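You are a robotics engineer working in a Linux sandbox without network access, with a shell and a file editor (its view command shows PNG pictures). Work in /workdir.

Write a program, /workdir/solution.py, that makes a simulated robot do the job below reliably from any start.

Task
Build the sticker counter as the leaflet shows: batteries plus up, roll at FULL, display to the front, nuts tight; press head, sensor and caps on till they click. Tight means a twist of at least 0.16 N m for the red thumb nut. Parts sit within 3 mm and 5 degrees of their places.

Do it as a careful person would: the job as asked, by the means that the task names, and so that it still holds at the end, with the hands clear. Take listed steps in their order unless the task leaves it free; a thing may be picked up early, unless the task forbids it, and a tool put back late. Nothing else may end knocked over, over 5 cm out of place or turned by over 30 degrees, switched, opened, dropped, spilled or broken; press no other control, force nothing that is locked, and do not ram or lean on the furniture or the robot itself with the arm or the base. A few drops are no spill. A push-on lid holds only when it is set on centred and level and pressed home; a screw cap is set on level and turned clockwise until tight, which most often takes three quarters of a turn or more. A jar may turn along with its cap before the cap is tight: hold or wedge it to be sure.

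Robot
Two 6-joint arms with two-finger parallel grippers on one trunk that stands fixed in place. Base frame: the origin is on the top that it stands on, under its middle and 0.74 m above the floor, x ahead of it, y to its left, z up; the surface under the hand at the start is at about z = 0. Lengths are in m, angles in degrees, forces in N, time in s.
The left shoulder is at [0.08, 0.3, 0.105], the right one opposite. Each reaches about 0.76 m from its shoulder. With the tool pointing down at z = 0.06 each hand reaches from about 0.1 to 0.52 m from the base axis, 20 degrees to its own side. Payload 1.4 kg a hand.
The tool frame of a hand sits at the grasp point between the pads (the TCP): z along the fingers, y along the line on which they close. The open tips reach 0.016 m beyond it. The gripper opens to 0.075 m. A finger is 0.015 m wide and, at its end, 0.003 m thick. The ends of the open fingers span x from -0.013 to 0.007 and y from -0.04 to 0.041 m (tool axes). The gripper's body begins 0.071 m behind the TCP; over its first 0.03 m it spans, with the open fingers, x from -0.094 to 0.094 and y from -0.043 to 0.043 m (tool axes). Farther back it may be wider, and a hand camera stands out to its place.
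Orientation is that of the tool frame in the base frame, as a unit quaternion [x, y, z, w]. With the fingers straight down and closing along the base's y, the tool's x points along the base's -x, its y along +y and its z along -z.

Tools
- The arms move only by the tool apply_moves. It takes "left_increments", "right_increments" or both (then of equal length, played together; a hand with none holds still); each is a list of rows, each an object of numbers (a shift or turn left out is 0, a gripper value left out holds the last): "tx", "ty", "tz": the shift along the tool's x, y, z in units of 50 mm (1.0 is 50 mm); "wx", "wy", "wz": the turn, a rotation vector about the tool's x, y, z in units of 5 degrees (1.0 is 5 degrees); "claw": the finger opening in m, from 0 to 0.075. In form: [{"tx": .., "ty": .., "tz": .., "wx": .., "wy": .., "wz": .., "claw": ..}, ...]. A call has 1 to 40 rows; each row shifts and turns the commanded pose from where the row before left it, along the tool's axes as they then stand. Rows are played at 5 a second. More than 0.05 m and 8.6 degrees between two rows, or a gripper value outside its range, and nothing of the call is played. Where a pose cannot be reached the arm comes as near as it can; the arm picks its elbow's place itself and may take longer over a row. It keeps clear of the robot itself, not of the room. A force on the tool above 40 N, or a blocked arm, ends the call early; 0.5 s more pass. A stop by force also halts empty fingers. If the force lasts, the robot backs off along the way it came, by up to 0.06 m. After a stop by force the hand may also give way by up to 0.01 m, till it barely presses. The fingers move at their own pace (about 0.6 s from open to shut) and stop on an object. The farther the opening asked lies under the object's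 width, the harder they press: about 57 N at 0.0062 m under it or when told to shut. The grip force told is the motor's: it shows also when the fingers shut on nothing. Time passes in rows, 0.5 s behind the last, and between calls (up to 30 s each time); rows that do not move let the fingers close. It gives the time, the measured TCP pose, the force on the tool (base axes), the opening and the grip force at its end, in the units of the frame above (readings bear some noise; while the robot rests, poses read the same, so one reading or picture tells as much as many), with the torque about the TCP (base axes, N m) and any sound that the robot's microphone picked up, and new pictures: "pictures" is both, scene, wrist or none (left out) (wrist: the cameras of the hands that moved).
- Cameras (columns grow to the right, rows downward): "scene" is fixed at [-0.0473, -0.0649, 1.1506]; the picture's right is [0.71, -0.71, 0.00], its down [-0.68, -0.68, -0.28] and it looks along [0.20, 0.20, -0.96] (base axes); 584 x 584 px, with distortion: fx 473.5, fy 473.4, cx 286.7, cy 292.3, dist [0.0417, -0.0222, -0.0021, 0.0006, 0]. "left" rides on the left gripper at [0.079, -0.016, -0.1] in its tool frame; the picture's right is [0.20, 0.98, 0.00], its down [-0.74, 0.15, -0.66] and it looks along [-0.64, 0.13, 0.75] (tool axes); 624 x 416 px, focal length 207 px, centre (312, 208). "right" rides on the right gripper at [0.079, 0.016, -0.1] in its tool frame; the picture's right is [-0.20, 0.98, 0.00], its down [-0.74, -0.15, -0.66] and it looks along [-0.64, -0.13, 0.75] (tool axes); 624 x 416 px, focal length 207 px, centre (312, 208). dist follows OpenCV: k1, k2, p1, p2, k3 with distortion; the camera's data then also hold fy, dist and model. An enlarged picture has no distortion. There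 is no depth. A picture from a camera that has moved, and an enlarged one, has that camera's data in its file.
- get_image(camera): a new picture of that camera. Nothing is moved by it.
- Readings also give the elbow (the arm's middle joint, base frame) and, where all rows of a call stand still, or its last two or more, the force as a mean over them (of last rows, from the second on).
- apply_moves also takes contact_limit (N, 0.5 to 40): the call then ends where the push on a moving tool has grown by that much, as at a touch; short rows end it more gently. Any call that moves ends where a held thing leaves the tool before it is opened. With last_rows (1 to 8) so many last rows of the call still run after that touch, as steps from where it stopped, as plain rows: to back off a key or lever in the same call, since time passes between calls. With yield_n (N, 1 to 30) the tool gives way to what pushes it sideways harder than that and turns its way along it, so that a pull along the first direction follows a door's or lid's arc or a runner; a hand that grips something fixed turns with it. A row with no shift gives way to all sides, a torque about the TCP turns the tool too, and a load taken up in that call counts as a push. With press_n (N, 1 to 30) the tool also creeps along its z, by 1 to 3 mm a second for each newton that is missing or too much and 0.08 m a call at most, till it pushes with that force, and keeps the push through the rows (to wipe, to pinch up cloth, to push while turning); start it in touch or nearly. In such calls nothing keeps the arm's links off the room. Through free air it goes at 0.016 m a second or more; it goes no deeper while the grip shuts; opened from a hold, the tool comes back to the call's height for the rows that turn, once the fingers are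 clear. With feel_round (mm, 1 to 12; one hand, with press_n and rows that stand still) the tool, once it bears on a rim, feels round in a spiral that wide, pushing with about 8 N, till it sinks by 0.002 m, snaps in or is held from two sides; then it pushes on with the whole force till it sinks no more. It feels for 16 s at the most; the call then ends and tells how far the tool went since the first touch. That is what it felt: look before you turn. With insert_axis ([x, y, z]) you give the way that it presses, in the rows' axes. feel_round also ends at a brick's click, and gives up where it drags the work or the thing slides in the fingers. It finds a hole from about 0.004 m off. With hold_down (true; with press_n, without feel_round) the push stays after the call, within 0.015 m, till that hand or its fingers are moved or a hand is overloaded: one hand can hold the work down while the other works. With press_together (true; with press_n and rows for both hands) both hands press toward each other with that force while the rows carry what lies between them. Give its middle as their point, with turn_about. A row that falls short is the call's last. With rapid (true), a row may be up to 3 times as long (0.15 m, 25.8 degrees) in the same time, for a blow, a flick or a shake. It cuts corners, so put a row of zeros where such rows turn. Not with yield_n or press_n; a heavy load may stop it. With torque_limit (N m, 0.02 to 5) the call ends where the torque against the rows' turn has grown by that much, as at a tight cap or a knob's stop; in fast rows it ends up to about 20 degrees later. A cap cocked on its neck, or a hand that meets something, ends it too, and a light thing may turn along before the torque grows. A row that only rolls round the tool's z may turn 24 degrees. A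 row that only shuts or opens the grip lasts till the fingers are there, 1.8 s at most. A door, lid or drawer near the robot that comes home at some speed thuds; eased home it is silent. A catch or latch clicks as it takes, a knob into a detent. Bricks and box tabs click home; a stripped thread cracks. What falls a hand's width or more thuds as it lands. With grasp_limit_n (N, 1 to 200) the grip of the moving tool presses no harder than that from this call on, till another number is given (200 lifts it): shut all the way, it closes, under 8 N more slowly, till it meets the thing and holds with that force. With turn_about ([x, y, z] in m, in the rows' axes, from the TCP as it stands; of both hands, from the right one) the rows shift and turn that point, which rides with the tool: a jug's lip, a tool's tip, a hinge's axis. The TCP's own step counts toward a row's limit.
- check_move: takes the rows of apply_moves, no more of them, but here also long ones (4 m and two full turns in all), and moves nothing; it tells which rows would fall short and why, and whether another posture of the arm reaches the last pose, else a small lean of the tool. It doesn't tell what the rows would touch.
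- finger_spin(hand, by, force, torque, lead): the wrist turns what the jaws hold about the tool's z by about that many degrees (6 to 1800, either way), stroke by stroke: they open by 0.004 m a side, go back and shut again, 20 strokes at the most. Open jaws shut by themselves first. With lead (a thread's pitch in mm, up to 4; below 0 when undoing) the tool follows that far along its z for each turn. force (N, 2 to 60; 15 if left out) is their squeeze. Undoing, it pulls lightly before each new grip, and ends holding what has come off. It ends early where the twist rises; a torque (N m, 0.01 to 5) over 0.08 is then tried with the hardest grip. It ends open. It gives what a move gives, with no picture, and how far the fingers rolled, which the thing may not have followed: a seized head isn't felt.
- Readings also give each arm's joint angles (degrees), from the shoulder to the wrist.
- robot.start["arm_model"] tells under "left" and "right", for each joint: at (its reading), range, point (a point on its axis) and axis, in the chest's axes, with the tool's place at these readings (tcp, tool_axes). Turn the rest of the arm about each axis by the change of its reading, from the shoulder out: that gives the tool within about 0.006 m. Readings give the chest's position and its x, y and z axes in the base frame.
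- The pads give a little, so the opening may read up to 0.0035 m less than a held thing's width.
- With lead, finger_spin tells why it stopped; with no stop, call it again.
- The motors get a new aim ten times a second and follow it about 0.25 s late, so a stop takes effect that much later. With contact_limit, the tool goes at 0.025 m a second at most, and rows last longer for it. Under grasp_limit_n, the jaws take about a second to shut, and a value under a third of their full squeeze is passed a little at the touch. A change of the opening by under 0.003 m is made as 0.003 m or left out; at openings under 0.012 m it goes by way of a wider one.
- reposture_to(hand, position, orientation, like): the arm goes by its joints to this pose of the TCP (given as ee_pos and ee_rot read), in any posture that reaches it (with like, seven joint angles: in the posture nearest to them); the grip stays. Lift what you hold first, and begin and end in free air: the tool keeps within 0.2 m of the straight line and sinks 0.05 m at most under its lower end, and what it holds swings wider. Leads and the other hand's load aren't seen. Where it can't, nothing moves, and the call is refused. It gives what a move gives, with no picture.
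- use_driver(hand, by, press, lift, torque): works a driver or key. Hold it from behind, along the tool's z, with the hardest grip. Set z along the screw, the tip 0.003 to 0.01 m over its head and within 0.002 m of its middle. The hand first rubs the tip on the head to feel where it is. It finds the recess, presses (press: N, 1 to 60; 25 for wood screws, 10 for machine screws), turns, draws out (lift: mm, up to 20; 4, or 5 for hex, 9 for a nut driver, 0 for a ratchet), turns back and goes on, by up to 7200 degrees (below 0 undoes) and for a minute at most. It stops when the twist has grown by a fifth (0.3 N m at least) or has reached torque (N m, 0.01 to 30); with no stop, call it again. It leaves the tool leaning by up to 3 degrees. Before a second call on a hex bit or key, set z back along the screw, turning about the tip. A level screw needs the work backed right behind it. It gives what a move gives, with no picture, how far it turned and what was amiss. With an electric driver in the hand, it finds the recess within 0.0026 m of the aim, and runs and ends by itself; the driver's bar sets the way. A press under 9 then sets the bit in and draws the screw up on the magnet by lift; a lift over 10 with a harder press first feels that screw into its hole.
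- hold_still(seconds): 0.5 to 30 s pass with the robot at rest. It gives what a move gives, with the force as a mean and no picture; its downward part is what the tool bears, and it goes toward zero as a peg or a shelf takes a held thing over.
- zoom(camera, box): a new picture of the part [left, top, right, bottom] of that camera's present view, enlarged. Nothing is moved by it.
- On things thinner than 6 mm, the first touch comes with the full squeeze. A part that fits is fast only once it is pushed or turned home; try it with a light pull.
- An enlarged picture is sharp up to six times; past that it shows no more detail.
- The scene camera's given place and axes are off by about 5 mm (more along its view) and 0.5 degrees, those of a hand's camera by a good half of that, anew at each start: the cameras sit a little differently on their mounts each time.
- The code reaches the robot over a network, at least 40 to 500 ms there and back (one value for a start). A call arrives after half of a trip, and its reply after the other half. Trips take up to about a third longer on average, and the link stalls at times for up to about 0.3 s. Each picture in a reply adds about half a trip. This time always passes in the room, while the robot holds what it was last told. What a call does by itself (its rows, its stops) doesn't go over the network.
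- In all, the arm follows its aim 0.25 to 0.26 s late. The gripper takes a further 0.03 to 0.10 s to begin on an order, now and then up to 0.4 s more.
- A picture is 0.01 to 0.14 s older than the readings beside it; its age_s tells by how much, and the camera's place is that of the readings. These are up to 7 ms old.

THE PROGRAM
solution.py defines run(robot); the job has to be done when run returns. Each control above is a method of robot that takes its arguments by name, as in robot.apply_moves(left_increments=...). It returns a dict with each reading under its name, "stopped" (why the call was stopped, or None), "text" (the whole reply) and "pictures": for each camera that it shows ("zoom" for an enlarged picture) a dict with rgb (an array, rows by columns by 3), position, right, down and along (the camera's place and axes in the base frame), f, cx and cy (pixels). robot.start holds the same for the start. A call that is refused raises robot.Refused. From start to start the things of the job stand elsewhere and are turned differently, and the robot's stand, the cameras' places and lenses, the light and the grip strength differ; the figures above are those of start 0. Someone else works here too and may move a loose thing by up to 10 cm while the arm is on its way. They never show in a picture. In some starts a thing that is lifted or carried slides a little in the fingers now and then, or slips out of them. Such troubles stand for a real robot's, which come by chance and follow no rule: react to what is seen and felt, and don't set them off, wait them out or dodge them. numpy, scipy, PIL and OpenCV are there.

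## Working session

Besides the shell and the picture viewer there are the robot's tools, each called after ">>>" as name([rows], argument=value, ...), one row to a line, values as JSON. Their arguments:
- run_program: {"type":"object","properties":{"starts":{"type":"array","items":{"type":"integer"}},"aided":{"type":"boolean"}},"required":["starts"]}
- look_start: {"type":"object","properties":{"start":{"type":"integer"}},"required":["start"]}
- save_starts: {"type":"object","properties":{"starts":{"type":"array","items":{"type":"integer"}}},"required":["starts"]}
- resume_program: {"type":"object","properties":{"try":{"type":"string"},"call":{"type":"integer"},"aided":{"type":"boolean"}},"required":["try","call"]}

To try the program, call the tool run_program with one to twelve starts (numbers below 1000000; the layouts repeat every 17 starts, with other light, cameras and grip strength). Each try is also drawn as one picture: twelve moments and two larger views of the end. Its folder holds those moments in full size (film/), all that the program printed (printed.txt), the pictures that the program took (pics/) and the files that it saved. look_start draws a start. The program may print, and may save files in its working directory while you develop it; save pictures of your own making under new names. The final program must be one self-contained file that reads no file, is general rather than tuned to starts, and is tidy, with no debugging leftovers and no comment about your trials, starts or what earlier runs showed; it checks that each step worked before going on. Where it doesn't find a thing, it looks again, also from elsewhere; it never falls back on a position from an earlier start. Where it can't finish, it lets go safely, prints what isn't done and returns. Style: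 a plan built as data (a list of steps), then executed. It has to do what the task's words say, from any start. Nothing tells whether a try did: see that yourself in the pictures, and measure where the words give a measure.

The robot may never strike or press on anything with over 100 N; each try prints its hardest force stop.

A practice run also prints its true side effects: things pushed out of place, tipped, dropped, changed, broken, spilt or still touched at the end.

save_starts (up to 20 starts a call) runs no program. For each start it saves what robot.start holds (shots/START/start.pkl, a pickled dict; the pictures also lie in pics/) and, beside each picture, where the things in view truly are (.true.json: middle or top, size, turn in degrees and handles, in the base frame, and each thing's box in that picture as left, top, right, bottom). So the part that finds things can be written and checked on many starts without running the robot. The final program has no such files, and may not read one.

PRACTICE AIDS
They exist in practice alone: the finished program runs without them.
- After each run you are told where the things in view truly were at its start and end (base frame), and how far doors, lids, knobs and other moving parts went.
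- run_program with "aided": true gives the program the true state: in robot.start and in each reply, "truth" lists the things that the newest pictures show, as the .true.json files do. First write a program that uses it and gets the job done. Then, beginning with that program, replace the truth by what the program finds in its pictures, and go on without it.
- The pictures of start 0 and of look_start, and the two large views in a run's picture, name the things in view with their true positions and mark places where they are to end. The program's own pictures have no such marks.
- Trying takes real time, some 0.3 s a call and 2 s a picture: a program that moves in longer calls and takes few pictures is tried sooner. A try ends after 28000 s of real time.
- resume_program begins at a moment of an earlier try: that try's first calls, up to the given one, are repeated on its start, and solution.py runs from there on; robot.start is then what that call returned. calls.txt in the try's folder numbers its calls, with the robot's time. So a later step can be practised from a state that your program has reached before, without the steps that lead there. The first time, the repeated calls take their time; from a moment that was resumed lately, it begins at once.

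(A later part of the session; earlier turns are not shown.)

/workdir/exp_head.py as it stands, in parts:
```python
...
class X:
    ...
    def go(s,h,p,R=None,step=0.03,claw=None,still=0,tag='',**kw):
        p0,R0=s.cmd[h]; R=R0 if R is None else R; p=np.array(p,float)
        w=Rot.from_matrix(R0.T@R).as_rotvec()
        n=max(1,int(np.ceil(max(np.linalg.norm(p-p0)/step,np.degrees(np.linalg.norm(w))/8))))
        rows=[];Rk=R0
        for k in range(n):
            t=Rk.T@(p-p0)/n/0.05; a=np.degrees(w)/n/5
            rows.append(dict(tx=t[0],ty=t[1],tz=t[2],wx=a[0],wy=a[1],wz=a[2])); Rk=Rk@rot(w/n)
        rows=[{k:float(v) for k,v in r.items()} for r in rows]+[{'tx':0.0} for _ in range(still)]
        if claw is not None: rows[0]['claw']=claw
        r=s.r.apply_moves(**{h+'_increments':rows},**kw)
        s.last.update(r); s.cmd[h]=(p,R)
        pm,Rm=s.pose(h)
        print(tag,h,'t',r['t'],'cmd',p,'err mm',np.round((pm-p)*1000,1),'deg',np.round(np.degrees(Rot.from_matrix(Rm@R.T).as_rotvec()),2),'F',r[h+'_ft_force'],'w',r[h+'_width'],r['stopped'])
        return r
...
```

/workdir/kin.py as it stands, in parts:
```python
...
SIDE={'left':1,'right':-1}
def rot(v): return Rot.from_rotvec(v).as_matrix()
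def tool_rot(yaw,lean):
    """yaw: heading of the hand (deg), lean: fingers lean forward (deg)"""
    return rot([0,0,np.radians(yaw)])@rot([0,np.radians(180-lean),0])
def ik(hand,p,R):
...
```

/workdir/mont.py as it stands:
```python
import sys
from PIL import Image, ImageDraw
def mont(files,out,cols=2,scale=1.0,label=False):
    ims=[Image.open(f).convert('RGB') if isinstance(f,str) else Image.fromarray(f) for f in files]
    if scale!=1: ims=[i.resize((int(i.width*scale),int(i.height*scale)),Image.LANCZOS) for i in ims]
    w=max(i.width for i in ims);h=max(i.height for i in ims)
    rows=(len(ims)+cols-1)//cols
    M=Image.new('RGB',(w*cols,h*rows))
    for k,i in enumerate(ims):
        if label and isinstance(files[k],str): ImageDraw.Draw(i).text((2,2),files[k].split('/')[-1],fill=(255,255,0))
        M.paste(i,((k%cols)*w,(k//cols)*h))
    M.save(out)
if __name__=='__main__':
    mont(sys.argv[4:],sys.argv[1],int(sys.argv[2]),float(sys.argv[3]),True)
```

View /workdir/v/a.png

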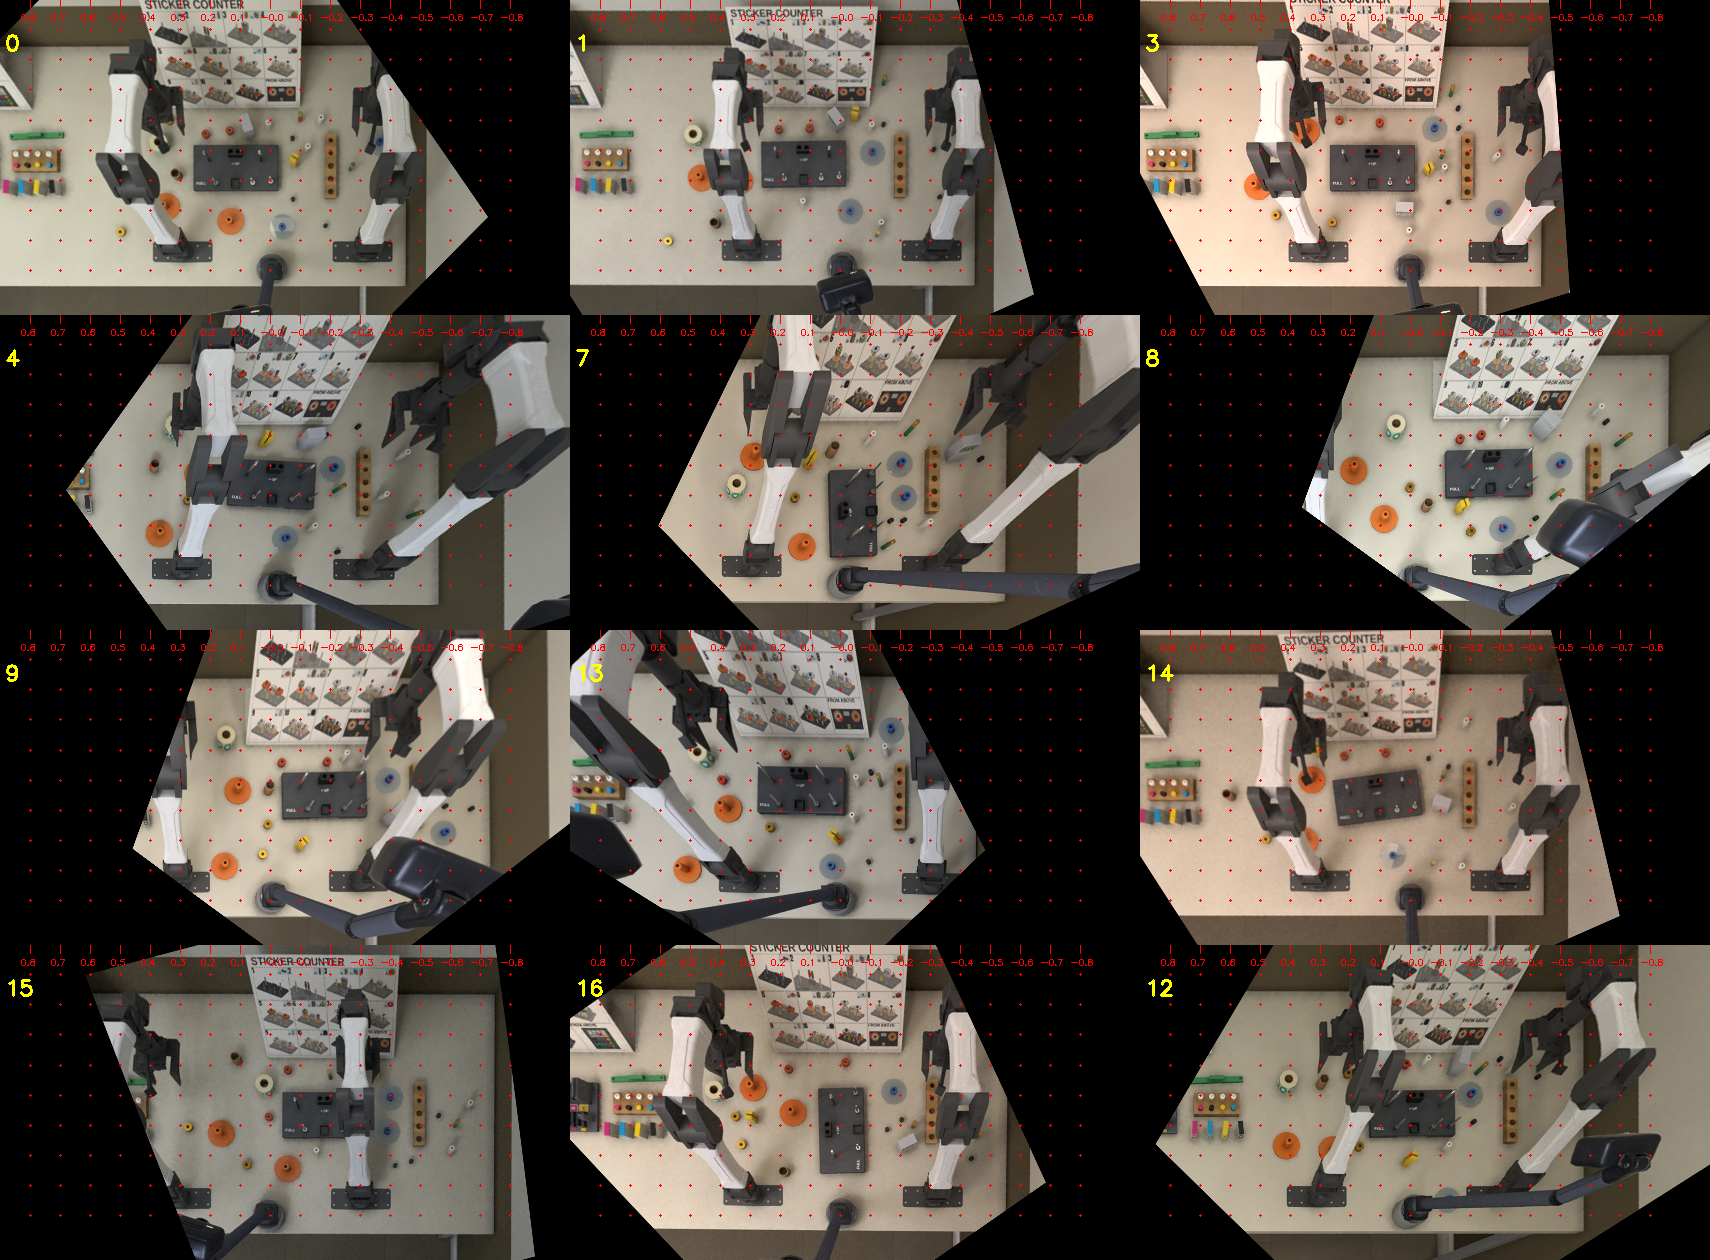

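```bash
cd /workdir; df -h . | tail -1; mkdir -p src; cat > rec.py <<'EOF'

# ---- development recorder ----
import pickle as _pk, traceback as _tb
np.set_printoptions(precision=2, suppress=True, linewidth=200)
_LOG = []
_NOTES = []
def _strip(r):
    r = dict(r)
    if 'pictures' in r:
        r['pictures'] = {c: {k: v for k, v in p.items() if k != 'rgb'} for c, p in r['pictures'].items()}
    return r
def note(*a):
    _NOTES.append('[%d] ' % len(_LOG) + ' '.join(('%.3g' % x) if isinstance(x, float) else str(x) for x in a))
class _Rec:
    def __init__(s, robot):
        s._r = robot; s.start = robot.start; s.Refused = robot.Refused
    def __getattr__(s, name):
        def call(**kw):
            try:
                r = getattr(s._r, name)(**kw)
            except s._r.Refused as e:
                _LOG.append((name, kw, 'REFUSED ' + str(e))); note('REFUSED', name, e); raise
            _LOG.append((name, kw, _strip(r)))
            return r
        return call
_run = run
def run(robot):
    try:
        _run(_Rec(robot))
    except Exception:
        note(_tb.format_exc()); print('CRASH', _tb.format_exc()[-300:])
    finally:
        _pk.dump((_strip(robot.start), _LOG), open('rec.pkl', 'wb'))
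        open('notes.txt', 'w').write('\n'.join(_NOTES) + '\n')
EOF
cat > dev.py <<'EOF'
import pickle,glob,os,json,numpy as np,cv2
np.set_printoptions(precision=2,suppress=True,linewidth=200)
def rd(f): return cv2.imread(f)[...,::-1].copy()
def load(d,pics=True):
    """start, calls of a recorded try, with the pictures put back"""
    start,log=pickle.load(open(d+'/rec.pkl','rb'))
    files=sorted(glob.glob(d+'/pics/*.png'),key=lambda f:int(os.path.basename(f).split('_')[0]))
    first=[f for f in files if os.path.basename(f).startswith('000')];files=[f for f in files if f not in first]
    for c,p in start.get('pictures',{}).items():
        if os.path.exists(f'{d}/pics/000_{c}.png'): p['file']=f'{d}/pics/000_{c}.png';p['rgb']=rd(p['file'])
    n=sum(len(r.get('pictures',{})) for _,_,r in log if isinstance(r,dict));files=files[len(files)-n:] if n else []
    for name,kw,r in log:
        if isinstance(r,dict):
            for c,p in r.get('pictures',{}).items():
                f=next(f for f in files if f.endswith(c+'.png'));files.remove(f);p['file']=f
                if pics: p['rgb']=rd(f)
    return start,log
class Replay:
    class Refused(Exception): pass
    class End(BaseException): pass
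    def __init__(s,d,stop=None): s.start,s.log=load(d,False);s.i=0;s.stop=stop or len(s.log)
    def __getattr__(s,name):
        def call(**kw):
            if s.i>=s.stop: raise s.End()
            n,k,r=s.log[s.i];s.i+=1
            if n!=name: raise s.End(f'call {s.i}: {n} recorded, {name} asked')
            if isinstance(r,str): raise s.Refused(r)
            r=dict(r);r['pictures']={c:dict(p,rgb=rd(p['file'])) for c,p in r.get('pictures',{}).items()}
            return r
        return call
def truth(s):
    a={}
    for c in ['scene','left','right']:
        for x in json.load(open(f'/workdir/shots/{s%17}/pics/000_{c}.true.json'))['things']: a[(x['name'],tuple(x['centre']))]=x
    return list(a.values())
EOF
cat > e4.py <<'EOF'
LOOKS=[(.26,.30,.16,75,0),(.30,.30,.155,20,0),(.40,.29,.16,15,15),(.38,.17,.155,-15,15),(.27,.24,.16,-35,0),(.26,.07,.16,-55,8),(.22,.20,.16,-95,0)]
def run(robot):
    x=X(robot)
    for h in SIDE:
        k=SIDE[h]
        p,R=x.cmd[h]; x.go(h,p*[1,1,0]+[0,0,.145],R@rot([0,-.1,0]))
        x.go(h,[.26,.3*k,.16],tool_rot(0,0))
    for h in SIDE:
        k=SIDE[h]
        for i,(a,b,z,yaw,lean) in enumerate(LOOKS):
            x.go(h,[a,b*k,z],tool_rot(yaw*k,lean),still=1,step=.04,claw=0.0 if i else .075)
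            if i==0:
                for w in (.075,.04,.015,0.0):
                    x.go(h,x.cmd[h][0],claw=w,still=3)
                    robot.zoom(camera=h,box=[225,150,399,266])
            robot.get_image(camera=h)
            robot.zoom(camera=h,box=[0,0,360,240]);robot.zoom(camera=h,box=[264,0,624,240])
        x.go(h,[.22,.3*k,.16],tool_rot(0,0))
    robot.get_image(camera='scene')
EOF
(sed '/^if __name__/,$d' kin.py; sed 's/^        print(tag/        note(tag/' exp_head.py; cat e4.py rec.py) > solution.py
python3 - <<'EOF'
from kin import *
exec(open('e4.py').read())
for a,b,z,y,l in LOOKS+[(.26,.3,.16,0,0),(.22,.3,.16,0,0),(.4,.3,.145,0,5.7)]: print(np.round(ik('left',np.array([a,b,z]),tool_rot(y,l))))
EOF
```

```text
/dev/vda        252G  2.2G   79G   3% /
[ 11. -12. 107.  85.   0. -64.]
[  3.   2.  95.  82.   0. -17.]
[ -2.  11.  83.  71.   4. -16.]
[-22.  12.  83.  69.   2.  -7.]
[-19.  -2.  99.  83.  -0.  16.]
[-49.  10.  85.  77.  -1.   6.]
[-43. -12. 108.  85.  -0.  52.]
[  0.  -6. 102.  84.   0.   0.]
[  0. -14. 109.  85.   0.   0.]
[ 0. 20. 76. 79.  0.  0.]
```

>>> run_program(starts=[0,1,2,3,6,7,8,9,10,11,14,15])

```text
start 0: the program ran to its end; ended at 63 s after 79 calls; force stops 0; side effects: none; picture: runs/006_start0/film.png
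truly, at the start (base frame, m): sticker counter base middle [0.335, 0.12, 0.05], turned -90.0 degrees; brass thrust bush middle [0.496, 0.342, 0.006], turned 122.0 degrees; orange reel platter middle [0.211, 0.354, 0.018], turned 152.0 degrees; clear top flange middle [0.143, -0.033, 0.008], turned -82.0 degrees; brass thrust bush middle [0.125, 0.504, 0.006], turned -61.0 degrees; orange reel platter middle [0.162, 0.14, 0.018], turned 57.0 degrees; clear top flange middle [0.422, -0.355, 0.008], turned 110.0 degrees; full sticker roll middle [0.414, 0.369, 0.017], turned 142.0 degrees; empty card core middle [0.313, 0.314, 0.017], turned -179.0 degrees; white guide roller middle [0.49, -0.158, 0.018], turned 141.0 degrees; white guide roller middle [0.398, -0.116, 0.018], turned 159.0 degrees; white guide roller middle [0.474, 0.012, 0.018], turned -135.0 degrees; green battery middle [0.334, -0.259, 0.025], turned -14.0 degrees; green battery middle [0.497, -0.091, 0.025], turned 116.0 degrees; red thumb nut middle [0.449, 0.221, 0.007], turned -154.0 degrees; red thumb nut middle [0.46, 0.141, 0.007], turned 175.0 degrees
truly, at the end (base frame, m): sticker counter base middle [0.335, 0.12, 0.05], turned -90.0 degrees; brass thrust bush middle [0.496, 0.342, 0.006], turned 122.0 degrees; orange reel platter middle [0.211, 0.354, 0.018], turned 152.0 degrees; clear top flange middle [0.143, -0.033, 0.008], turned -82.0 degrees; orange reel platter middle [0.162, 0.14, 0.018], turned 57.0 degrees; clear top flange middle [0.422, -0.355, 0.008], turned 110.0 degrees; full sticker roll middle [0.414, 0.369, 0.017], turned 142.0 degrees; empty card core middle [0.313, 0.314, 0.017], turned -179.0 degrees; white guide roller middle [0.49, -0.158, 0.018], turned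 141.0 degrees; white guide roller middle [0.398, -0.116, 0.018], turned 159.0 degrees; white guide roller middle [0.474, 0.012, 0.018], turned -135.0 degrees; green battery middle [0.334, -0.259, 0.025], turned -14.0 degrees; green battery middle [0.497, -0.091, 0.025], turned 116.0 degrees; red thumb nut middle [0.449, 0.221, 0.007], turned -154.0 degrees; red thumb nut middle [0.46, 0.141, 0.007], turned 175.0 degrees; black pin cap middle [0.435, -0.066, 0.006], turned -133.0 degrees

start 1: the program ran to its end; ended at 84 s after 79 calls; force stops 0; side effects: none; picture: runs/006_start1/film.png
truly, at the start (base frame, m): sticker counter base middle [0.344, 0.127, 0.05], turned -89.0 degrees; orange reel platter middle [0.302, 0.469, 0.018], turned 22.0 degrees; clear top flange middle [0.191, -0.028, 0.008], turned -24.0 degrees; brass thrust bush middle [0.089, 0.576, 0.006], turned 150.0 degrees; orange reel platter middle [0.292, 0.34, 0.018], turned 166.0 degrees; clear top flange middle [0.387, -0.101, 0.008], turned 169.0 degrees; full sticker roll middle [0.435, 0.487, 0.017], turned -32.0 degrees; empty card core middle [0.147, 0.418, 0.017], turned -91.0 degrees; white guide roller middle [0.218, 0.128, 0.018], turned 70.0 degrees; white guide roller middle [0.467, -0.097, 0.018], turned -28.0 degrees; white guide roller middle [0.148, -0.128, 0.018], turned -87.0 degrees; green battery middle [0.615, -0.138, 0.025], turned 146.0 degrees; green battery middle [0.111, -0.118, 0.025], turned 136.0 degrees; red thumb nut middle [0.465, 0.107, 0.007], turned -46.0 degrees; red thumb nut middle [0.46, 0.209, 0.007], turned -167.0 degrees; black pin cap middle [0.396, -0.305, 0.006], turned -28.0 degrees
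truly, at the end (base frame, m): sticker counter base middle [0.344, 0.127, 0.05], turned -89.0 degrees; brass thrust bush middle [0.155, 0.331, 0.006], turned -50.0 degrees; orange reel platter middle [0.302, 0.469, 0.018], turned 22.0 degrees; clear top flange middle [0.191, -0.028, 0.008], turned -24.0 degrees; brass thrust bush middle [0.089, 0.576, 0.006], turned 150.0 degrees; orange reel platter middle [0.292, 0.34, 0.018], turned 166.0 degrees; clear top flange middle [0.387, -0.101, 0.008], turned 169.0 degrees; full sticker roll middle [0.435, 0.487, 0.017], turned -32.0 degrees; white guide roller middle [0.218, 0.128, 0.018], turned 70.0 degrees; white guide roller middle [0.467, -0.097, 0.018], turned -28.0 degrees; white guide roller middle [0.148, -0.128, 0.018], turned -87.0 degrees; green battery middle [0.615, -0.138, 0.025], turned 146.0 degrees; green battery middle [0.111, -0.118, 0.025], turned 136.0 degrees; red thumb nut middle [0.465, 0.107, 0.007], turned -46.0 degrees; red thumb nut middle [0.46, 0.209, 0.007], turned -167.0 degrees; black pin cap middle [0.396, -0.305, 0.006], turned -28.0 degrees

start 2: the program ran to its end; ended at 58 s after 79 calls; force stops 0; side effects: none; picture: runs/006_start2/film.png
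truly, at the start (base frame, m): sticker counter base middle [0.292, 0.076, 0.05], turned 0.0 degrees; brass thrust bush middle [0.099, 0.407, 0.006], turned -25.0 degrees; orange reel platter middle [0.251, 0.306, 0.018], turned 40.0 degrees; clear top flange middle [0.245, -0.338, 0.008], turned -138.0 degrees; brass thrust bush middle [0.2, 0.44, 0.006], turned 45.0 degrees; orange reel platter middle [0.376, 0.234, 0.018], turned -92.0 degrees; clear top flange middle [0.433, -0.098, 0.008], turned -179.0 degrees; full sticker roll middle [0.487, 0.432, 0.017], turned 20.0 degrees; empty card core middle [0.288, 0.468, 0.017], turned -153.0 degrees; white guide roller middle [0.563, -0.156, 0.018], turned -7.0 degrees; white guide roller middle [0.465, -0.274, 0.018], turned -41.0 degrees; white guide roller middle [0.502, -0.158, 0.018], turned -69.0 degrees; green battery middle [0.347, -0.133, 0.025], turned 88.0 degrees; green battery middle [0.488, -0.217, 0.025], turned -151.0 degrees; red thumb nut middle [0.387, 0.374, 0.007], turned 7.0 degrees; red thumb nut middle [0.484, 0.189, 0.007], turned 45.0 degrees
truly, at the end (base frame, m): sticker counter base middle [0.292, 0.076, 0.05], turned 0.0 degrees; brass thrust bush middle [0.099, 0.407, 0.006], turned -25.0 degrees; orange reel platter middle [0.251, 0.306, 0.018], turned 40.0 degrees; clear top flange middle [0.245, -0.338, 0.008], turned -138.0 degrees; brass thrust bush middle [0.2, 0.44, 0.006], turned 45.0 degrees; orange reel platter middle [0.376, 0.234, 0.018], turned -92.0 degrees; clear top flange middle [0.433, -0.098, 0.008], turned -179.0 degrees; full sticker roll middle [0.487, 0.432, 0.017], turned 20.0 degrees; empty card core middle [0.288, 0.468, 0.017], turned -153.0 degrees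; white guide roller middle [0.563, -0.156, 0.018], turned -7.0 degrees; white guide roller middle [0.502, -0.158, 0.018], turned -69.0 degrees; green battery middle [0.347, -0.133, 0.025], turned 88.0 degrees; green battery middle [0.488, -0.217, 0.025], turned -151.0 degrees; red thumb nut middle [0.387, 0.374, 0.007], turned 7.0 degrees; red thumb nut middle [0.484, 0.189, 0.007], turned 45.0 degrees; black pin cap middle [0.231, -0.043, 0.006], turned 127.0 degrees

start 3: the program ran to its end; ended at 56 s after 79 calls; force stops 0; side effects: none; picture: runs/006_start3/film.png
truly, at the start (base frame, m): sticker counter base middle [0.335, 0.12, 0.05], turned -90.0 degrees; brass thrust bush middle [0.157, 0.252, 0.006], turned -165.0 degrees; orange reel platter middle [0.277, 0.502, 0.018], turned 143.0 degrees; clear top flange middle [0.192, -0.297, 0.008], turned 90.0 degrees; brass thrust bush middle [0.18, 0.439, 0.006], turned 34.0 degrees; orange reel platter middle [0.461, 0.341, 0.018], turned 179.0 degrees; clear top flange middle [0.47, -0.085, 0.008], turned -102.0 degrees; full sticker roll middle [0.4, 0.432, 0.017], turned 180.0 degrees; empty card core middle [0.338, 0.364, 0.017], turned -18.0 degrees; white guide roller middle [0.333, -0.114, 0.018], turned 69.0 degrees; white guide roller middle [0.129, -0.001, 0.018], turned -159.0 degrees; white guide roller middle [0.371, -0.285, 0.018], turned -37.0 degrees; green battery middle [0.376, -0.109, 0.025], turned 146.0 degrees; green battery middle [0.583, -0.138, 0.025], turned -105.0 degrees; red thumb nut middle [0.495, 0.23, 0.007], turned 171.0 degrees; red thumb nut middle [0.486, 0.097, 0.007], turned -100.0 degrees
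truly, at the end (base frame, m): sticker counter base middle [0.335, 0.12, 0.05], turned -90.0 degrees; brass thrust bush middle [0.157, 0.252, 0.006], turned -165.0 degrees; orange reel platter middle [0.277, 0.502, 0.018], turned 143.0 degrees; clear top flange middle [0.192, -0.297, 0.008], turned 90.0 degrees; orange reel platter middle [0.461, 0.341, 0.018], turned 179.0 degrees; clear top flange middle [0.47, -0.085, 0.008], turned -102.0 degrees; white guide roller middle [0.333, -0.114, 0.018], turned 69.0 degrees; white guide roller middle [0.129, -0.001, 0.018], turned -159.0 degrees; white guide roller middle [0.371, -0.285, 0.018], turned -37.0 degrees; green battery middle [0.376, -0.109, 0.025], turned 146.0 degrees; green battery middle [0.583, -0.138, 0.025], turned -105.0 degrees; red thumb nut middle [0.495, 0.23, 0.007], turned 171.0 degrees; red thumb nut middle [0.486, 0.097, 0.007], turned -100.0 degrees; black pin cap middle [0.536, -0.163, 0.006], turned 64.0 degrees; black pin cap middle [0.226, -0.131, 0.006], turned 148.0 degrees; black pin cap middle [0.471, -0.165, 0.006], turned -45.0 degrees

start 6: the program ran to its end; ended at 70 s after 79 calls; force stops 0; side effects: none; picture: runs/006_start6/film.png
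truly, at the start (base frame, m): sticker counter base middle [0.337, 0.123, 0.05], turned -90.0 degrees; brass thrust bush middle [0.487, 0.301, 0.006], turned 46.0 degrees; orange reel platter middle [0.23, 0.366, 0.018], turned 61.0 degrees; clear top flange middle [0.181, -0.319, 0.008], turned -107.0 degrees; brass thrust bush middle [0.094, 0.446, 0.006], turned 62.0 degrees; orange reel platter middle [0.392, 0.378, 0.018], turned -161.0 degrees; clear top flange middle [0.402, -0.105, 0.008], turned -123.0 degrees; full sticker roll middle [0.311, 0.514, 0.017], turned -102.0 degrees; empty card core middle [0.216, 0.162, 0.017], turned -93.0 degrees; white guide roller middle [0.241, -0.125, 0.018], turned -146.0 degrees; white guide roller middle [0.388, -0.238, 0.018], turned -8.0 degrees; green battery middle [0.189, -0.148, 0.025], turned -64.0 degrees; green battery middle [0.491, 0.107, 0.025], turned 119.0 degrees; red thumb nut middle [0.447, 0.229, 0.007], turned -106.0 degrees; red thumb nut middle [0.457, 0.167, 0.007], turned -25.0 degrees; black pin cap middle [0.307, -0.379, 0.006], turned 22.0 degrees
truly, at the end (base frame, m): sticker counter base middle [0.337, 0.123, 0.05], turned -90.0 degrees; brass thrust bush middle [0.487, 0.301, 0.006], turned 46.0 degrees; orange reel platter middle [0.23, 0.366, 0.018], turned 61.0 degrees; clear top flange middle [0.181, -0.319, 0.008], turned -107.0 degrees; brass thrust bush middle [0.094, 0.446, 0.006], turned 62.0 degrees; orange reel platter middle [0.392, 0.378, 0.018], turned -161.0 degrees; clear top flange middle [0.402, -0.105, 0.008], turned -123.0 degrees; full sticker roll middle [0.311, 0.514, 0.017], turned -102.0 degrees; empty card core middle [0.216, 0.162, 0.017], turned -93.0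 degrees; white guide roller middle [0.172, 0.093, 0.018], turned -46.0 degrees; white guide roller middle [0.241, -0.125, 0.018], turned -146.0 degrees; white guide roller middle [0.388, -0.238, 0.018], turned -8.0 degrees; green battery middle [0.189, -0.148, 0.025], turned -64.0 degrees; green battery middle [0.491, 0.107, 0.025], turned 119.0 degrees; red thumb nut middle [0.447, 0.229, 0.007], turned -106.0 degrees; red thumb nut middle [0.457, 0.167, 0.007], turned -25.0 degrees

start 7: the program ran to its end; ended at 73 s after 79 calls; force stops 0; side effects: none; picture: runs/006_start7/film.png
truly, at the start (base frame, m): sticker counter base middle [0.229, -0.029, 0.05], turned 2.0 degrees; orange reel platter middle [0.125, 0.133, 0.018], turned 130.0 degrees; clear top flange middle [0.287, -0.205, 0.008], turned 175.0 degrees; brass thrust bush middle [0.284, 0.158, 0.006], turned -95.0 degrees; orange reel platter middle [0.422, 0.294, 0.018], turned -14.0 degrees; clear top flange middle [0.398, -0.191, 0.008], turned -176.0 degrees; full sticker roll middle [0.313, 0.355, 0.017], turned -64.0 degrees; empty card core middle [0.432, 0.041, 0.017], turned -127.0 degrees; white guide roller middle [0.192, -0.263, 0.018], turned 71.0 degrees; white guide roller middle [0.47, -0.08, 0.018], turned 15.0 degrees; green battery middle [0.122, -0.136, 0.025], turned 99.0 degrees; green battery middle [0.496, -0.21, 0.025], turned -16.0 degrees; red thumb nut middle [0.416, 0.178, 0.007], turned 151.0 degrees; red thumb nut middle [0.469, 0.157, 0.007], turned 126.0 degrees; black pin cap middle [0.211, -0.201, 0.006], turned 139.0 degrees; black pin cap middle [0.209, -0.158, 0.006], turned 170.0 degrees
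truly, at the end (base frame, m): sticker counter base middle [0.229, -0.029, 0.05], turned 2.0 degrees; brass thrust bush middle [0.289, 0.21, 0.006], turned -172.0 degrees; orange reel platter middle [0.125, 0.133, 0.018], turned 130.0 degrees; clear top flange middle [0.287, -0.205, 0.008], turned 175.0 degrees; brass thrust bush middle [0.284, 0.158, 0.006], turned -95.0 degrees; orange reel platter middle [0.422, 0.294, 0.018], turned -14.0 degrees; clear top flange middle [0.398, -0.191, 0.008], turned -176.0 degrees; full sticker roll middle [0.313, 0.355, 0.017], turned -64.0 degrees; empty card core middle [0.432, 0.041, 0.017], turned -127.0 degrees; white guide roller middle [0.179, -0.397, 0.018], turned 43.0 degrees; white guide roller middle [0.192, -0.263, 0.018], turned 71.0 degrees; white guide roller middle [0.47, -0.08, 0.018], turned 15.0 degrees; green battery middle [0.122, -0.136, 0.025], turned 99.0 degrees; green battery middle [0.496, -0.21, 0.025], turned -16.0 degrees; red thumb nut middle [0.416, 0.178, 0.007], turned 151.0 degrees; red thumb nut middle [0.469, 0.157, 0.007], turned 126.0 degrees

start 8: the program ran to its end; ended at 89 s after 79 calls; force stops 0; side effects: none; picture: runs/006_start8/film.png
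truly, at the start (base frame, m): sticker counter base middle [0.353, -0.249, 0.05], turned -89.0 degrees; brass thrust bush middle [0.313, 0.007, 0.006], turned 137.0 degrees; orange reel platter middle [0.372, 0.19, 0.018], turned 16.0 degrees; clear top flange middle [0.177, -0.3, 0.008], turned -59.0 degrees; brass thrust bush middle [0.167, -0.194, 0.006], turned -91.0 degrees; orange reel platter middle [0.212, 0.091, 0.018], turned 12.0 degrees; clear top flange middle [0.387, -0.487, 0.008], turned -172.0 degrees; full sticker roll middle [0.501, 0.056, 0.017], turned 128.0 degrees; empty card core middle [0.249, -0.047, 0.017], turned -55.0 degrees; white guide roller middle [0.549, -0.594, 0.018], turned 48.0 degrees; white guide roller middle [0.09, -0.636, 0.018], turned -82.0 degrees; white guide roller middle [0.511, -0.293, 0.018], turned -138.0 degrees; green battery middle [0.451, -0.673, 0.025], turned -113.0 degrees; green battery middle [0.278, -0.462, 0.025], turned 60.0 degrees; red thumb nut middle [0.469, -0.158, 0.007], turned 171.0 degrees; red thumb nut middle [0.481, -0.227, 0.007], turned 13.0 degrees
truly, at the end (base frame, m): sticker counter base middle [0.353, -0.249, 0.05], turned -89.0 degrees; brass thrust bush middle [0.313, 0.007, 0.006], turned 137.0 degrees; orange reel platter middle [0.372, 0.19, 0.018], turned 16.0 degrees; clear top flange middle [0.177, -0.3, 0.008], turned -59.0 degrees; brass thrust bush middle [0.167, -0.194, 0.006], turned -91.0 degrees; orange reel platter middle [0.212, 0.091, 0.018], turned 12.0 degrees; clear top flange middle [0.387, -0.487, 0.008], turned -172.0 degrees; full sticker roll middle [0.501, 0.056, 0.017], turned 128.0 degrees; empty card core middle [0.249, -0.047, 0.017], turned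 -55.0 degrees; white guide roller middle [0.549, -0.594, 0.018], turned 48.0 degrees; white guide roller middle [0.511, -0.293, 0.018], turned -138.0 degrees; green battery middle [0.451, -0.673, 0.025], turned -113.0 degrees; green battery middle [0.278, -0.462, 0.025], turned 60.0 degrees; red thumb nut middle [0.469, -0.158, 0.007], turned 171.0 degrees; red thumb nut middle [0.481, -0.227, 0.007], turned 13.0 degrees; black pin cap middle [0.21, -0.407, 0.006], turned 136.0 degrees

start 9: the program ran to its end; ended at 58 s after 79 calls; force stops 0; side effects: none; picture: runs/006_start9/film.png
truly, at the start (base frame, m): sticker counter base middle [0.343, -0.181, 0.05], turned -89.0 degrees; brass thrust bush middle [0.25, 0.006, 0.006], turned -1.0 degrees; orange reel platter middle [0.113, 0.151, 0.018], turned -56.0 degrees; clear top flange middle [0.221, -0.586, 0.008], turned -11.0 degrees; brass thrust bush middle [0.149, 0.024, 0.006], turned -167.0 degrees; orange reel platter middle [0.366, 0.104, 0.018], turned 23.0 degrees; clear top flange middle [0.399, -0.401, 0.008], turned -170.0 degrees; full sticker roll middle [0.529, 0.144, 0.017], turned 11.0 degrees; empty card core middle [0.364, 0.002, 0.017], turned 77.0 degrees; white guide roller middle [0.392, -0.559, 0.018], turned 35.0 degrees; white guide roller middle [0.453, -0.309, 0.018], turned 120.0 degrees; white guide roller middle [0.468, -0.248, 0.018], turned 30.0 degrees; green battery middle [0.161, -0.334, 0.025], turned 21.0 degrees; red thumb nut middle [0.455, -0.042, 0.007], turned 158.0 degrees; red thumb nut middle [0.458, -0.194, 0.007], turned -152.0 degrees; black pin cap middle [0.526, -0.47, 0.006], turned -2.0 degrees
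truly, at the end (base frame, m): sticker counter base middle [0.343, -0.181, 0.05], turned -89.0 degrees; brass thrust bush middle [0.25, 0.006, 0.006], turned -1.0 degrees; orange reel platter middle [0.113, 0.151, 0.018], turned -56.0 degrees; clear top flange middle [0.221, -0.586, 0.008], turned -11.0 degrees; brass thrust bush middle [0.149, 0.024, 0.006], turned -167.0 degrees; orange reel platter middle [0.366, 0.104, 0.018], turned 23.0 degrees; clear top flange middle [0.399, -0.401, 0.008], turned -170.0 degrees; full sticker roll middle [0.529, 0.144, 0.017], turned 11.0 degrees; empty card core middle [0.364, 0.002, 0.017], turned 77.0 degrees; white guide roller middle [0.392, -0.559, 0.018], turned 35.0 degrees; white guide roller middle [0.453, -0.309, 0.018], turned 120.0 degrees; white guide roller middle [0.468, -0.248, 0.018], turned 30.0 degrees; green battery middle [0.145, -0.426, 0.025], turned 60.0 degrees; green battery middle [0.161, -0.334, 0.025], turned 21.0 degrees; red thumb nut middle [0.455, -0.042, 0.007], turned 158.0 degrees; red thumb nut middle [0.458, -0.194, 0.007], turned -152.0 degrees

start 10: the program ran to its end; ended at 69 s after 79 calls; force stops 0; side effects: none; picture: runs/006_start10/film.png
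truly, at the start (base frame, m): sticker counter base middle [0.335, -0.18, 0.05], turned -90.0 degrees; brass thrust bush middle [0.146, 0.102, 0.006], turned 151.0 degrees; orange reel platter middle [0.298, 0.028, 0.018], turned -172.0 degrees; clear top flange middle [0.149, -0.128, 0.008], turned 142.0 degrees; brass thrust bush middle [0.208, -0.033, 0.006], turned 173.0 degrees; orange reel platter middle [0.465, 0.096, 0.018], turned -127.0 degrees; clear top flange middle [0.446, -0.662, 0.008], turned -166.0 degrees; full sticker roll middle [0.328, 0.264, 0.017], turned 48.0 degrees; empty card core middle [0.117, -0.025, 0.017], turned -82.0 degrees; white guide roller middle [0.353, -0.594, 0.018], turned -19.0 degrees; white guide roller middle [0.376, -0.363, 0.018], turned -73.0 degrees; white guide roller middle [0.075, -0.462, 0.018], turned 127.0 degrees; green battery middle [0.447, -0.159, 0.025], turned -61.0 degrees; green battery middle [0.395, -0.493, 0.025], turned -41.0 degrees; red thumb nut middle [0.477, -0.039, 0.007], turned 154.0 degrees; red thumb nut middle [0.481, -0.095, 0.007], turned 96.0 degrees
truly, at the end (base frame, m): sticker counter base middle [0.335, -0.18, 0.05], turned -90.0 degrees; brass thrust bush middle [0.146, 0.102, 0.006], turned 151.0 degrees; orange reel platter middle [0.298, 0.028, 0.018], turned -172.0 degrees; clear top flange middle [0.149, -0.128, 0.008], turned 142.0 degrees; brass thrust bush middle [0.208, -0.033, 0.006], turned 173.0 degrees; orange reel platter middle [0.465, 0.096, 0.018], turned -127.0 degrees; clear top flange middle [0.446, -0.662, 0.008], turned -166.0 degrees; full sticker roll middle [0.328, 0.264, 0.017], turned 48.0 degrees; empty card core middle [0.117, -0.025, 0.017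], turned -82.0 degrees; white guide roller middle [0.353, -0.594, 0.018], turned -19.0 degrees; white guide roller middle [0.376, -0.363, 0.018], turned -73.0 degrees; white guide roller middle [0.075, -0.462, 0.018], turned 127.0 degrees; green battery middle [0.447, -0.159, 0.025], turned -61.0 degrees; green battery middle [0.395, -0.493, 0.025], turned -41.0 degrees; red thumb nut middle [0.477, -0.039, 0.007], turned 154.0 degrees; red thumb nut middle [0.481, -0.095, 0.007], turned 96.0 degrees

start 11: the program ran to its end; ended at 77 s after 79 calls; force stops 0; side effects: none; picture: runs/006_start11/film.png
truly, at the start (base frame, m): sticker counter base middle [0.349, -0.181, 0.05], turned -92.0 degrees; brass thrust bush middle [0.111, 0.066, 0.006], turned -168.0 degrees; orange reel platter middle [0.229, 0.33, 0.018], turned -179.0 degrees; clear top flange middle [0.283, -0.392, 0.008], turned 165.0 degrees; brass thrust bush middle [0.254, 0.015, 0.006], turned 57.0 degrees; orange reel platter middle [0.417, 0.088, 0.018], turned -161.0 degrees; clear top flange middle [0.404, -0.395, 0.008], turned -178.0 degrees; full sticker roll middle [0.301, 0.156, 0.017], turned 24.0 degrees; empty card core middle [0.167, -0.035, 0.017], turned 109.0 degrees; white guide roller middle [0.387, -0.684, 0.018], turned 53.0 degrees; white guide roller middle [0.299, -0.601, 0.018], turned 103.0 degrees; white guide roller middle [0.473, -0.324, 0.018], turned 39.0 degrees; green battery middle [0.485, -0.521, 0.025], turned 18.0 degrees; green battery middle [0.16, -0.544, 0.025], turned 30.0 degrees; red thumb nut middle [0.483, -0.05, 0.007], turned 43.0 degrees; red thumb nut middle [0.473, -0.122, 0.007], turned -158.0 degrees
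truly, at the end (base frame, m): sticker counter base middle [0.349, -0.181, 0.05], turned -92.0 degrees; brass thrust bush middle [0.111, 0.066, 0.006], turned -168.0 degrees; orange reel platter middle [0.229, 0.33, 0.018], turned -179.0 degrees; clear top flange middle [0.283, -0.392, 0.008], turned 165.0 degrees; brass thrust bush middle [0.254, 0.015, 0.006], turned 57.0 degrees; orange reel platter middle [0.417, 0.088, 0.018], turned -161.0 degrees; clear top flange middle [0.404, -0.395, 0.008], turned -178.0 degrees; full sticker roll middle [0.301, 0.156, 0.017], turned 24.0 degrees; empty card core middle [0.167, -0.035, 0.017], turned 109.0 degrees; white guide roller middle [0.387, -0.684, 0.018], turned 53.0 degrees; white guide roller middle [0.299, -0.601, 0.018], turned 103.0 degrees; white guide roller middle [0.473, -0.324, 0.018], turned 39.0 degrees; green battery middle [0.485, -0.521, 0.025], turned 18.0 degrees; green battery middle [0.16, -0.544, 0.025], turned 30.0 degrees; red thumb nut middle [0.483, -0.05, 0.007], turned 43.0 degrees; red thumb nut middle [0.473, -0.122, 0.007], turned -158.0 degrees

start 14: the program ran to its end; ended at 77 s after 79 calls; force stops 0; side effects: none; picture: runs/006_start14/film.png
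truly, at the start (base frame, m): sticker counter base middle [0.333, 0.108, 0.05], turned -82.0 degrees; brass thrust bush middle [0.439, 0.465, 0.006], turned 165.0 degrees; orange reel platter middle [0.192, 0.35, 0.018], turned -50.0 degrees; clear top flange middle [0.215, -0.366, 0.008], turned -22.0 degrees; brass thrust bush middle [0.197, 0.475, 0.006], turned -36.0 degrees; orange reel platter middle [0.395, 0.326, 0.018], turned 164.0 degrees; clear top flange middle [0.144, 0.058, 0.008], turned 16.0 degrees; full sticker roll middle [0.371, 0.465, 0.017], turned -85.0 degrees; empty card core middle [0.339, 0.592, 0.017], turned 13.0 degrees; white guide roller middle [0.108, -0.167, 0.018], turned -95.0 degrees; white guide roller middle [0.574, -0.18, 0.018], turned -50.0 degrees; white guide roller middle [0.3, -0.331, 0.018], turned 2.0 degrees; green battery middle [0.404, -0.108, 0.025], turned 15.0 degrees; green battery middle [0.117, -0.074, 0.025], turned -38.0 degrees; red thumb nut middle [0.482, 0.082, 0.007], turned 104.0 degrees; red thumb nut middle [0.471, 0.218, 0.007], turned 2.0 degrees
truly, at the end (base frame, m): sticker counter base middle [0.333, 0.108, 0.05], turned -82.0 degrees; orange reel platter middle [0.192, 0.35, 0.018], turned -50.0 degrees; clear top flange middle [0.215, -0.366, 0.008], turned -22.0 degrees; orange reel platter middle [0.395, 0.326, 0.018], turned 164.0 degrees; clear top flange middle [0.144, 0.058, 0.008], turned 16.0 degrees; empty card core middle [0.339, 0.592, 0.017], turned 13.0 degrees; white guide roller middle [0.108, -0.167, 0.018], turned -95.0 degrees; white guide roller middle [0.574, -0.18, 0.018], turned -50.0 degrees; white guide roller middle [0.3, -0.331, 0.018], turned 2.0 degrees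; green battery middle [0.404, -0.108, 0.025], turned 15.0 degrees; green battery middle [0.117, -0.074, 0.025], turned -38.0 degrees; red thumb nut middle [0.482, 0.082, 0.007], turned 104.0 degrees; red thumb nut middle [0.471, 0.218, 0.007], turned 2.0 degrees; black pin cap middle [0.45, -0.263, 0.006], turned 105.0 degrees; black pin cap middle [0.464, -0.06, 0.006], turned 57.0 degrees; black pin cap middle [0.437, -0.126, 0.006], turned 5.0 degrees

start 15: the program ran to its end; ended at 72 s after 79 calls; force stops 0; side effects: none; picture: runs/006_start15/film.png
truly, at the start (base frame, m): sticker counter base middle [0.335, -0.18, 0.05], turned -90.0 degrees; brass thrust bush middle [0.296, 0.274, 0.006], turned -75.0 degrees; orange reel platter middle [0.277, 0.166, 0.018], turned -68.0 degrees; clear top flange middle [0.285, -0.387, 0.008], turned -70.0 degrees; brass thrust bush middle [0.171, 0.079, 0.006], turned 45.0 degrees; orange reel platter middle [0.16, -0.056, 0.018], turned -40.0 degrees; clear top flange middle [0.398, -0.397, 0.008], turned 180.0 degrees; full sticker roll middle [0.431, 0.016, 0.017], turned -153.0 degrees; empty card core middle [0.519, 0.111, 0.017], turned -26.0 degrees; white guide roller middle [0.369, -0.657, 0.018], turned -138.0 degrees; white guide roller middle [0.221, -0.597, 0.018], turned 72.0 degrees; white guide roller middle [0.214, -0.156, 0.018], turned 149.0 degrees; green battery middle [0.465, -0.198, 0.025], turned -23.0 degrees; green battery middle [0.305, -0.613, 0.025], turned -140.0 degrees; red thumb nut middle [0.487, -0.057, 0.007], turned -159.0 degrees; red thumb nut middle [0.331, 0.006, 0.007], turned 159.0 degrees
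truly, at the end (base frame, m): sticker counter base middle [0.335, -0.18, 0.05], turned -90.0 degrees; brass thrust bush middle [0.296, 0.274, 0.006], turned -75.0 degrees; orange reel platter middle [0.277, 0.166, 0.018], turned -68.0 degrees; clear top flange middle [0.285, -0.387, 0.008], turned -70.0 degrees; brass thrust bush middle [0.171, 0.079, 0.006], turned 45.0 degrees; orange reel platter middle [0.16, -0.056, 0.018], turned -40.0 degrees; clear top flange middle [0.398, -0.397, 0.008], turned 180.0 degrees; full sticker roll middle [0.431, 0.016, 0.017], turned -153.0 degrees; empty card core middle [0.519, 0.111, 0.017], turned -26.0 degrees; white guide roller middle [0.369, -0.657, 0.018], turned -138.0 degrees; white guide roller middle [0.221, -0.597, 0.018], turned 72.0 degrees; white guide roller middle [0.214, -0.156, 0.018], turned 149.0 degrees; green battery middle [0.465, -0.198, 0.025], turned -23.0 degrees; green battery middle [0.305, -0.613, 0.025], turned -140.0 degrees; red thumb nut middle [0.487, -0.057, 0.007], turned -159.0 degrees; red thumb nut middle [0.331, 0.006, 0.007], turned 159.0 degrees
```

```bash
cd /workdir; ls runs | tail -12 | tr '\n' ' '; du -sh runs/006_start0; cat > t5.py <<'EOF'
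from dev import *
from mont import mont
st,log=load('runs/006_start0')
P=[(n,kw,list(r['pictures'].values())[0]) for n,kw,r in log if n in('zoom','get_image')]
mont([p['rgb'] for n,kw,p in P if n=='get_image'][:14],'v/a.png',3,.9)
mont([p['rgb'] for n,kw,p in P if n=='zoom' and kw['box'][0]==225],'v/b.png',2,1)
EOF
python3 t5.py
```

```text
006_start0 006_start1 006_start10 006_start11 006_start14 006_start15 006_start2 006_start3 006_start6 006_start7 006_start8 006_start9 21M	runs/006_start0
```

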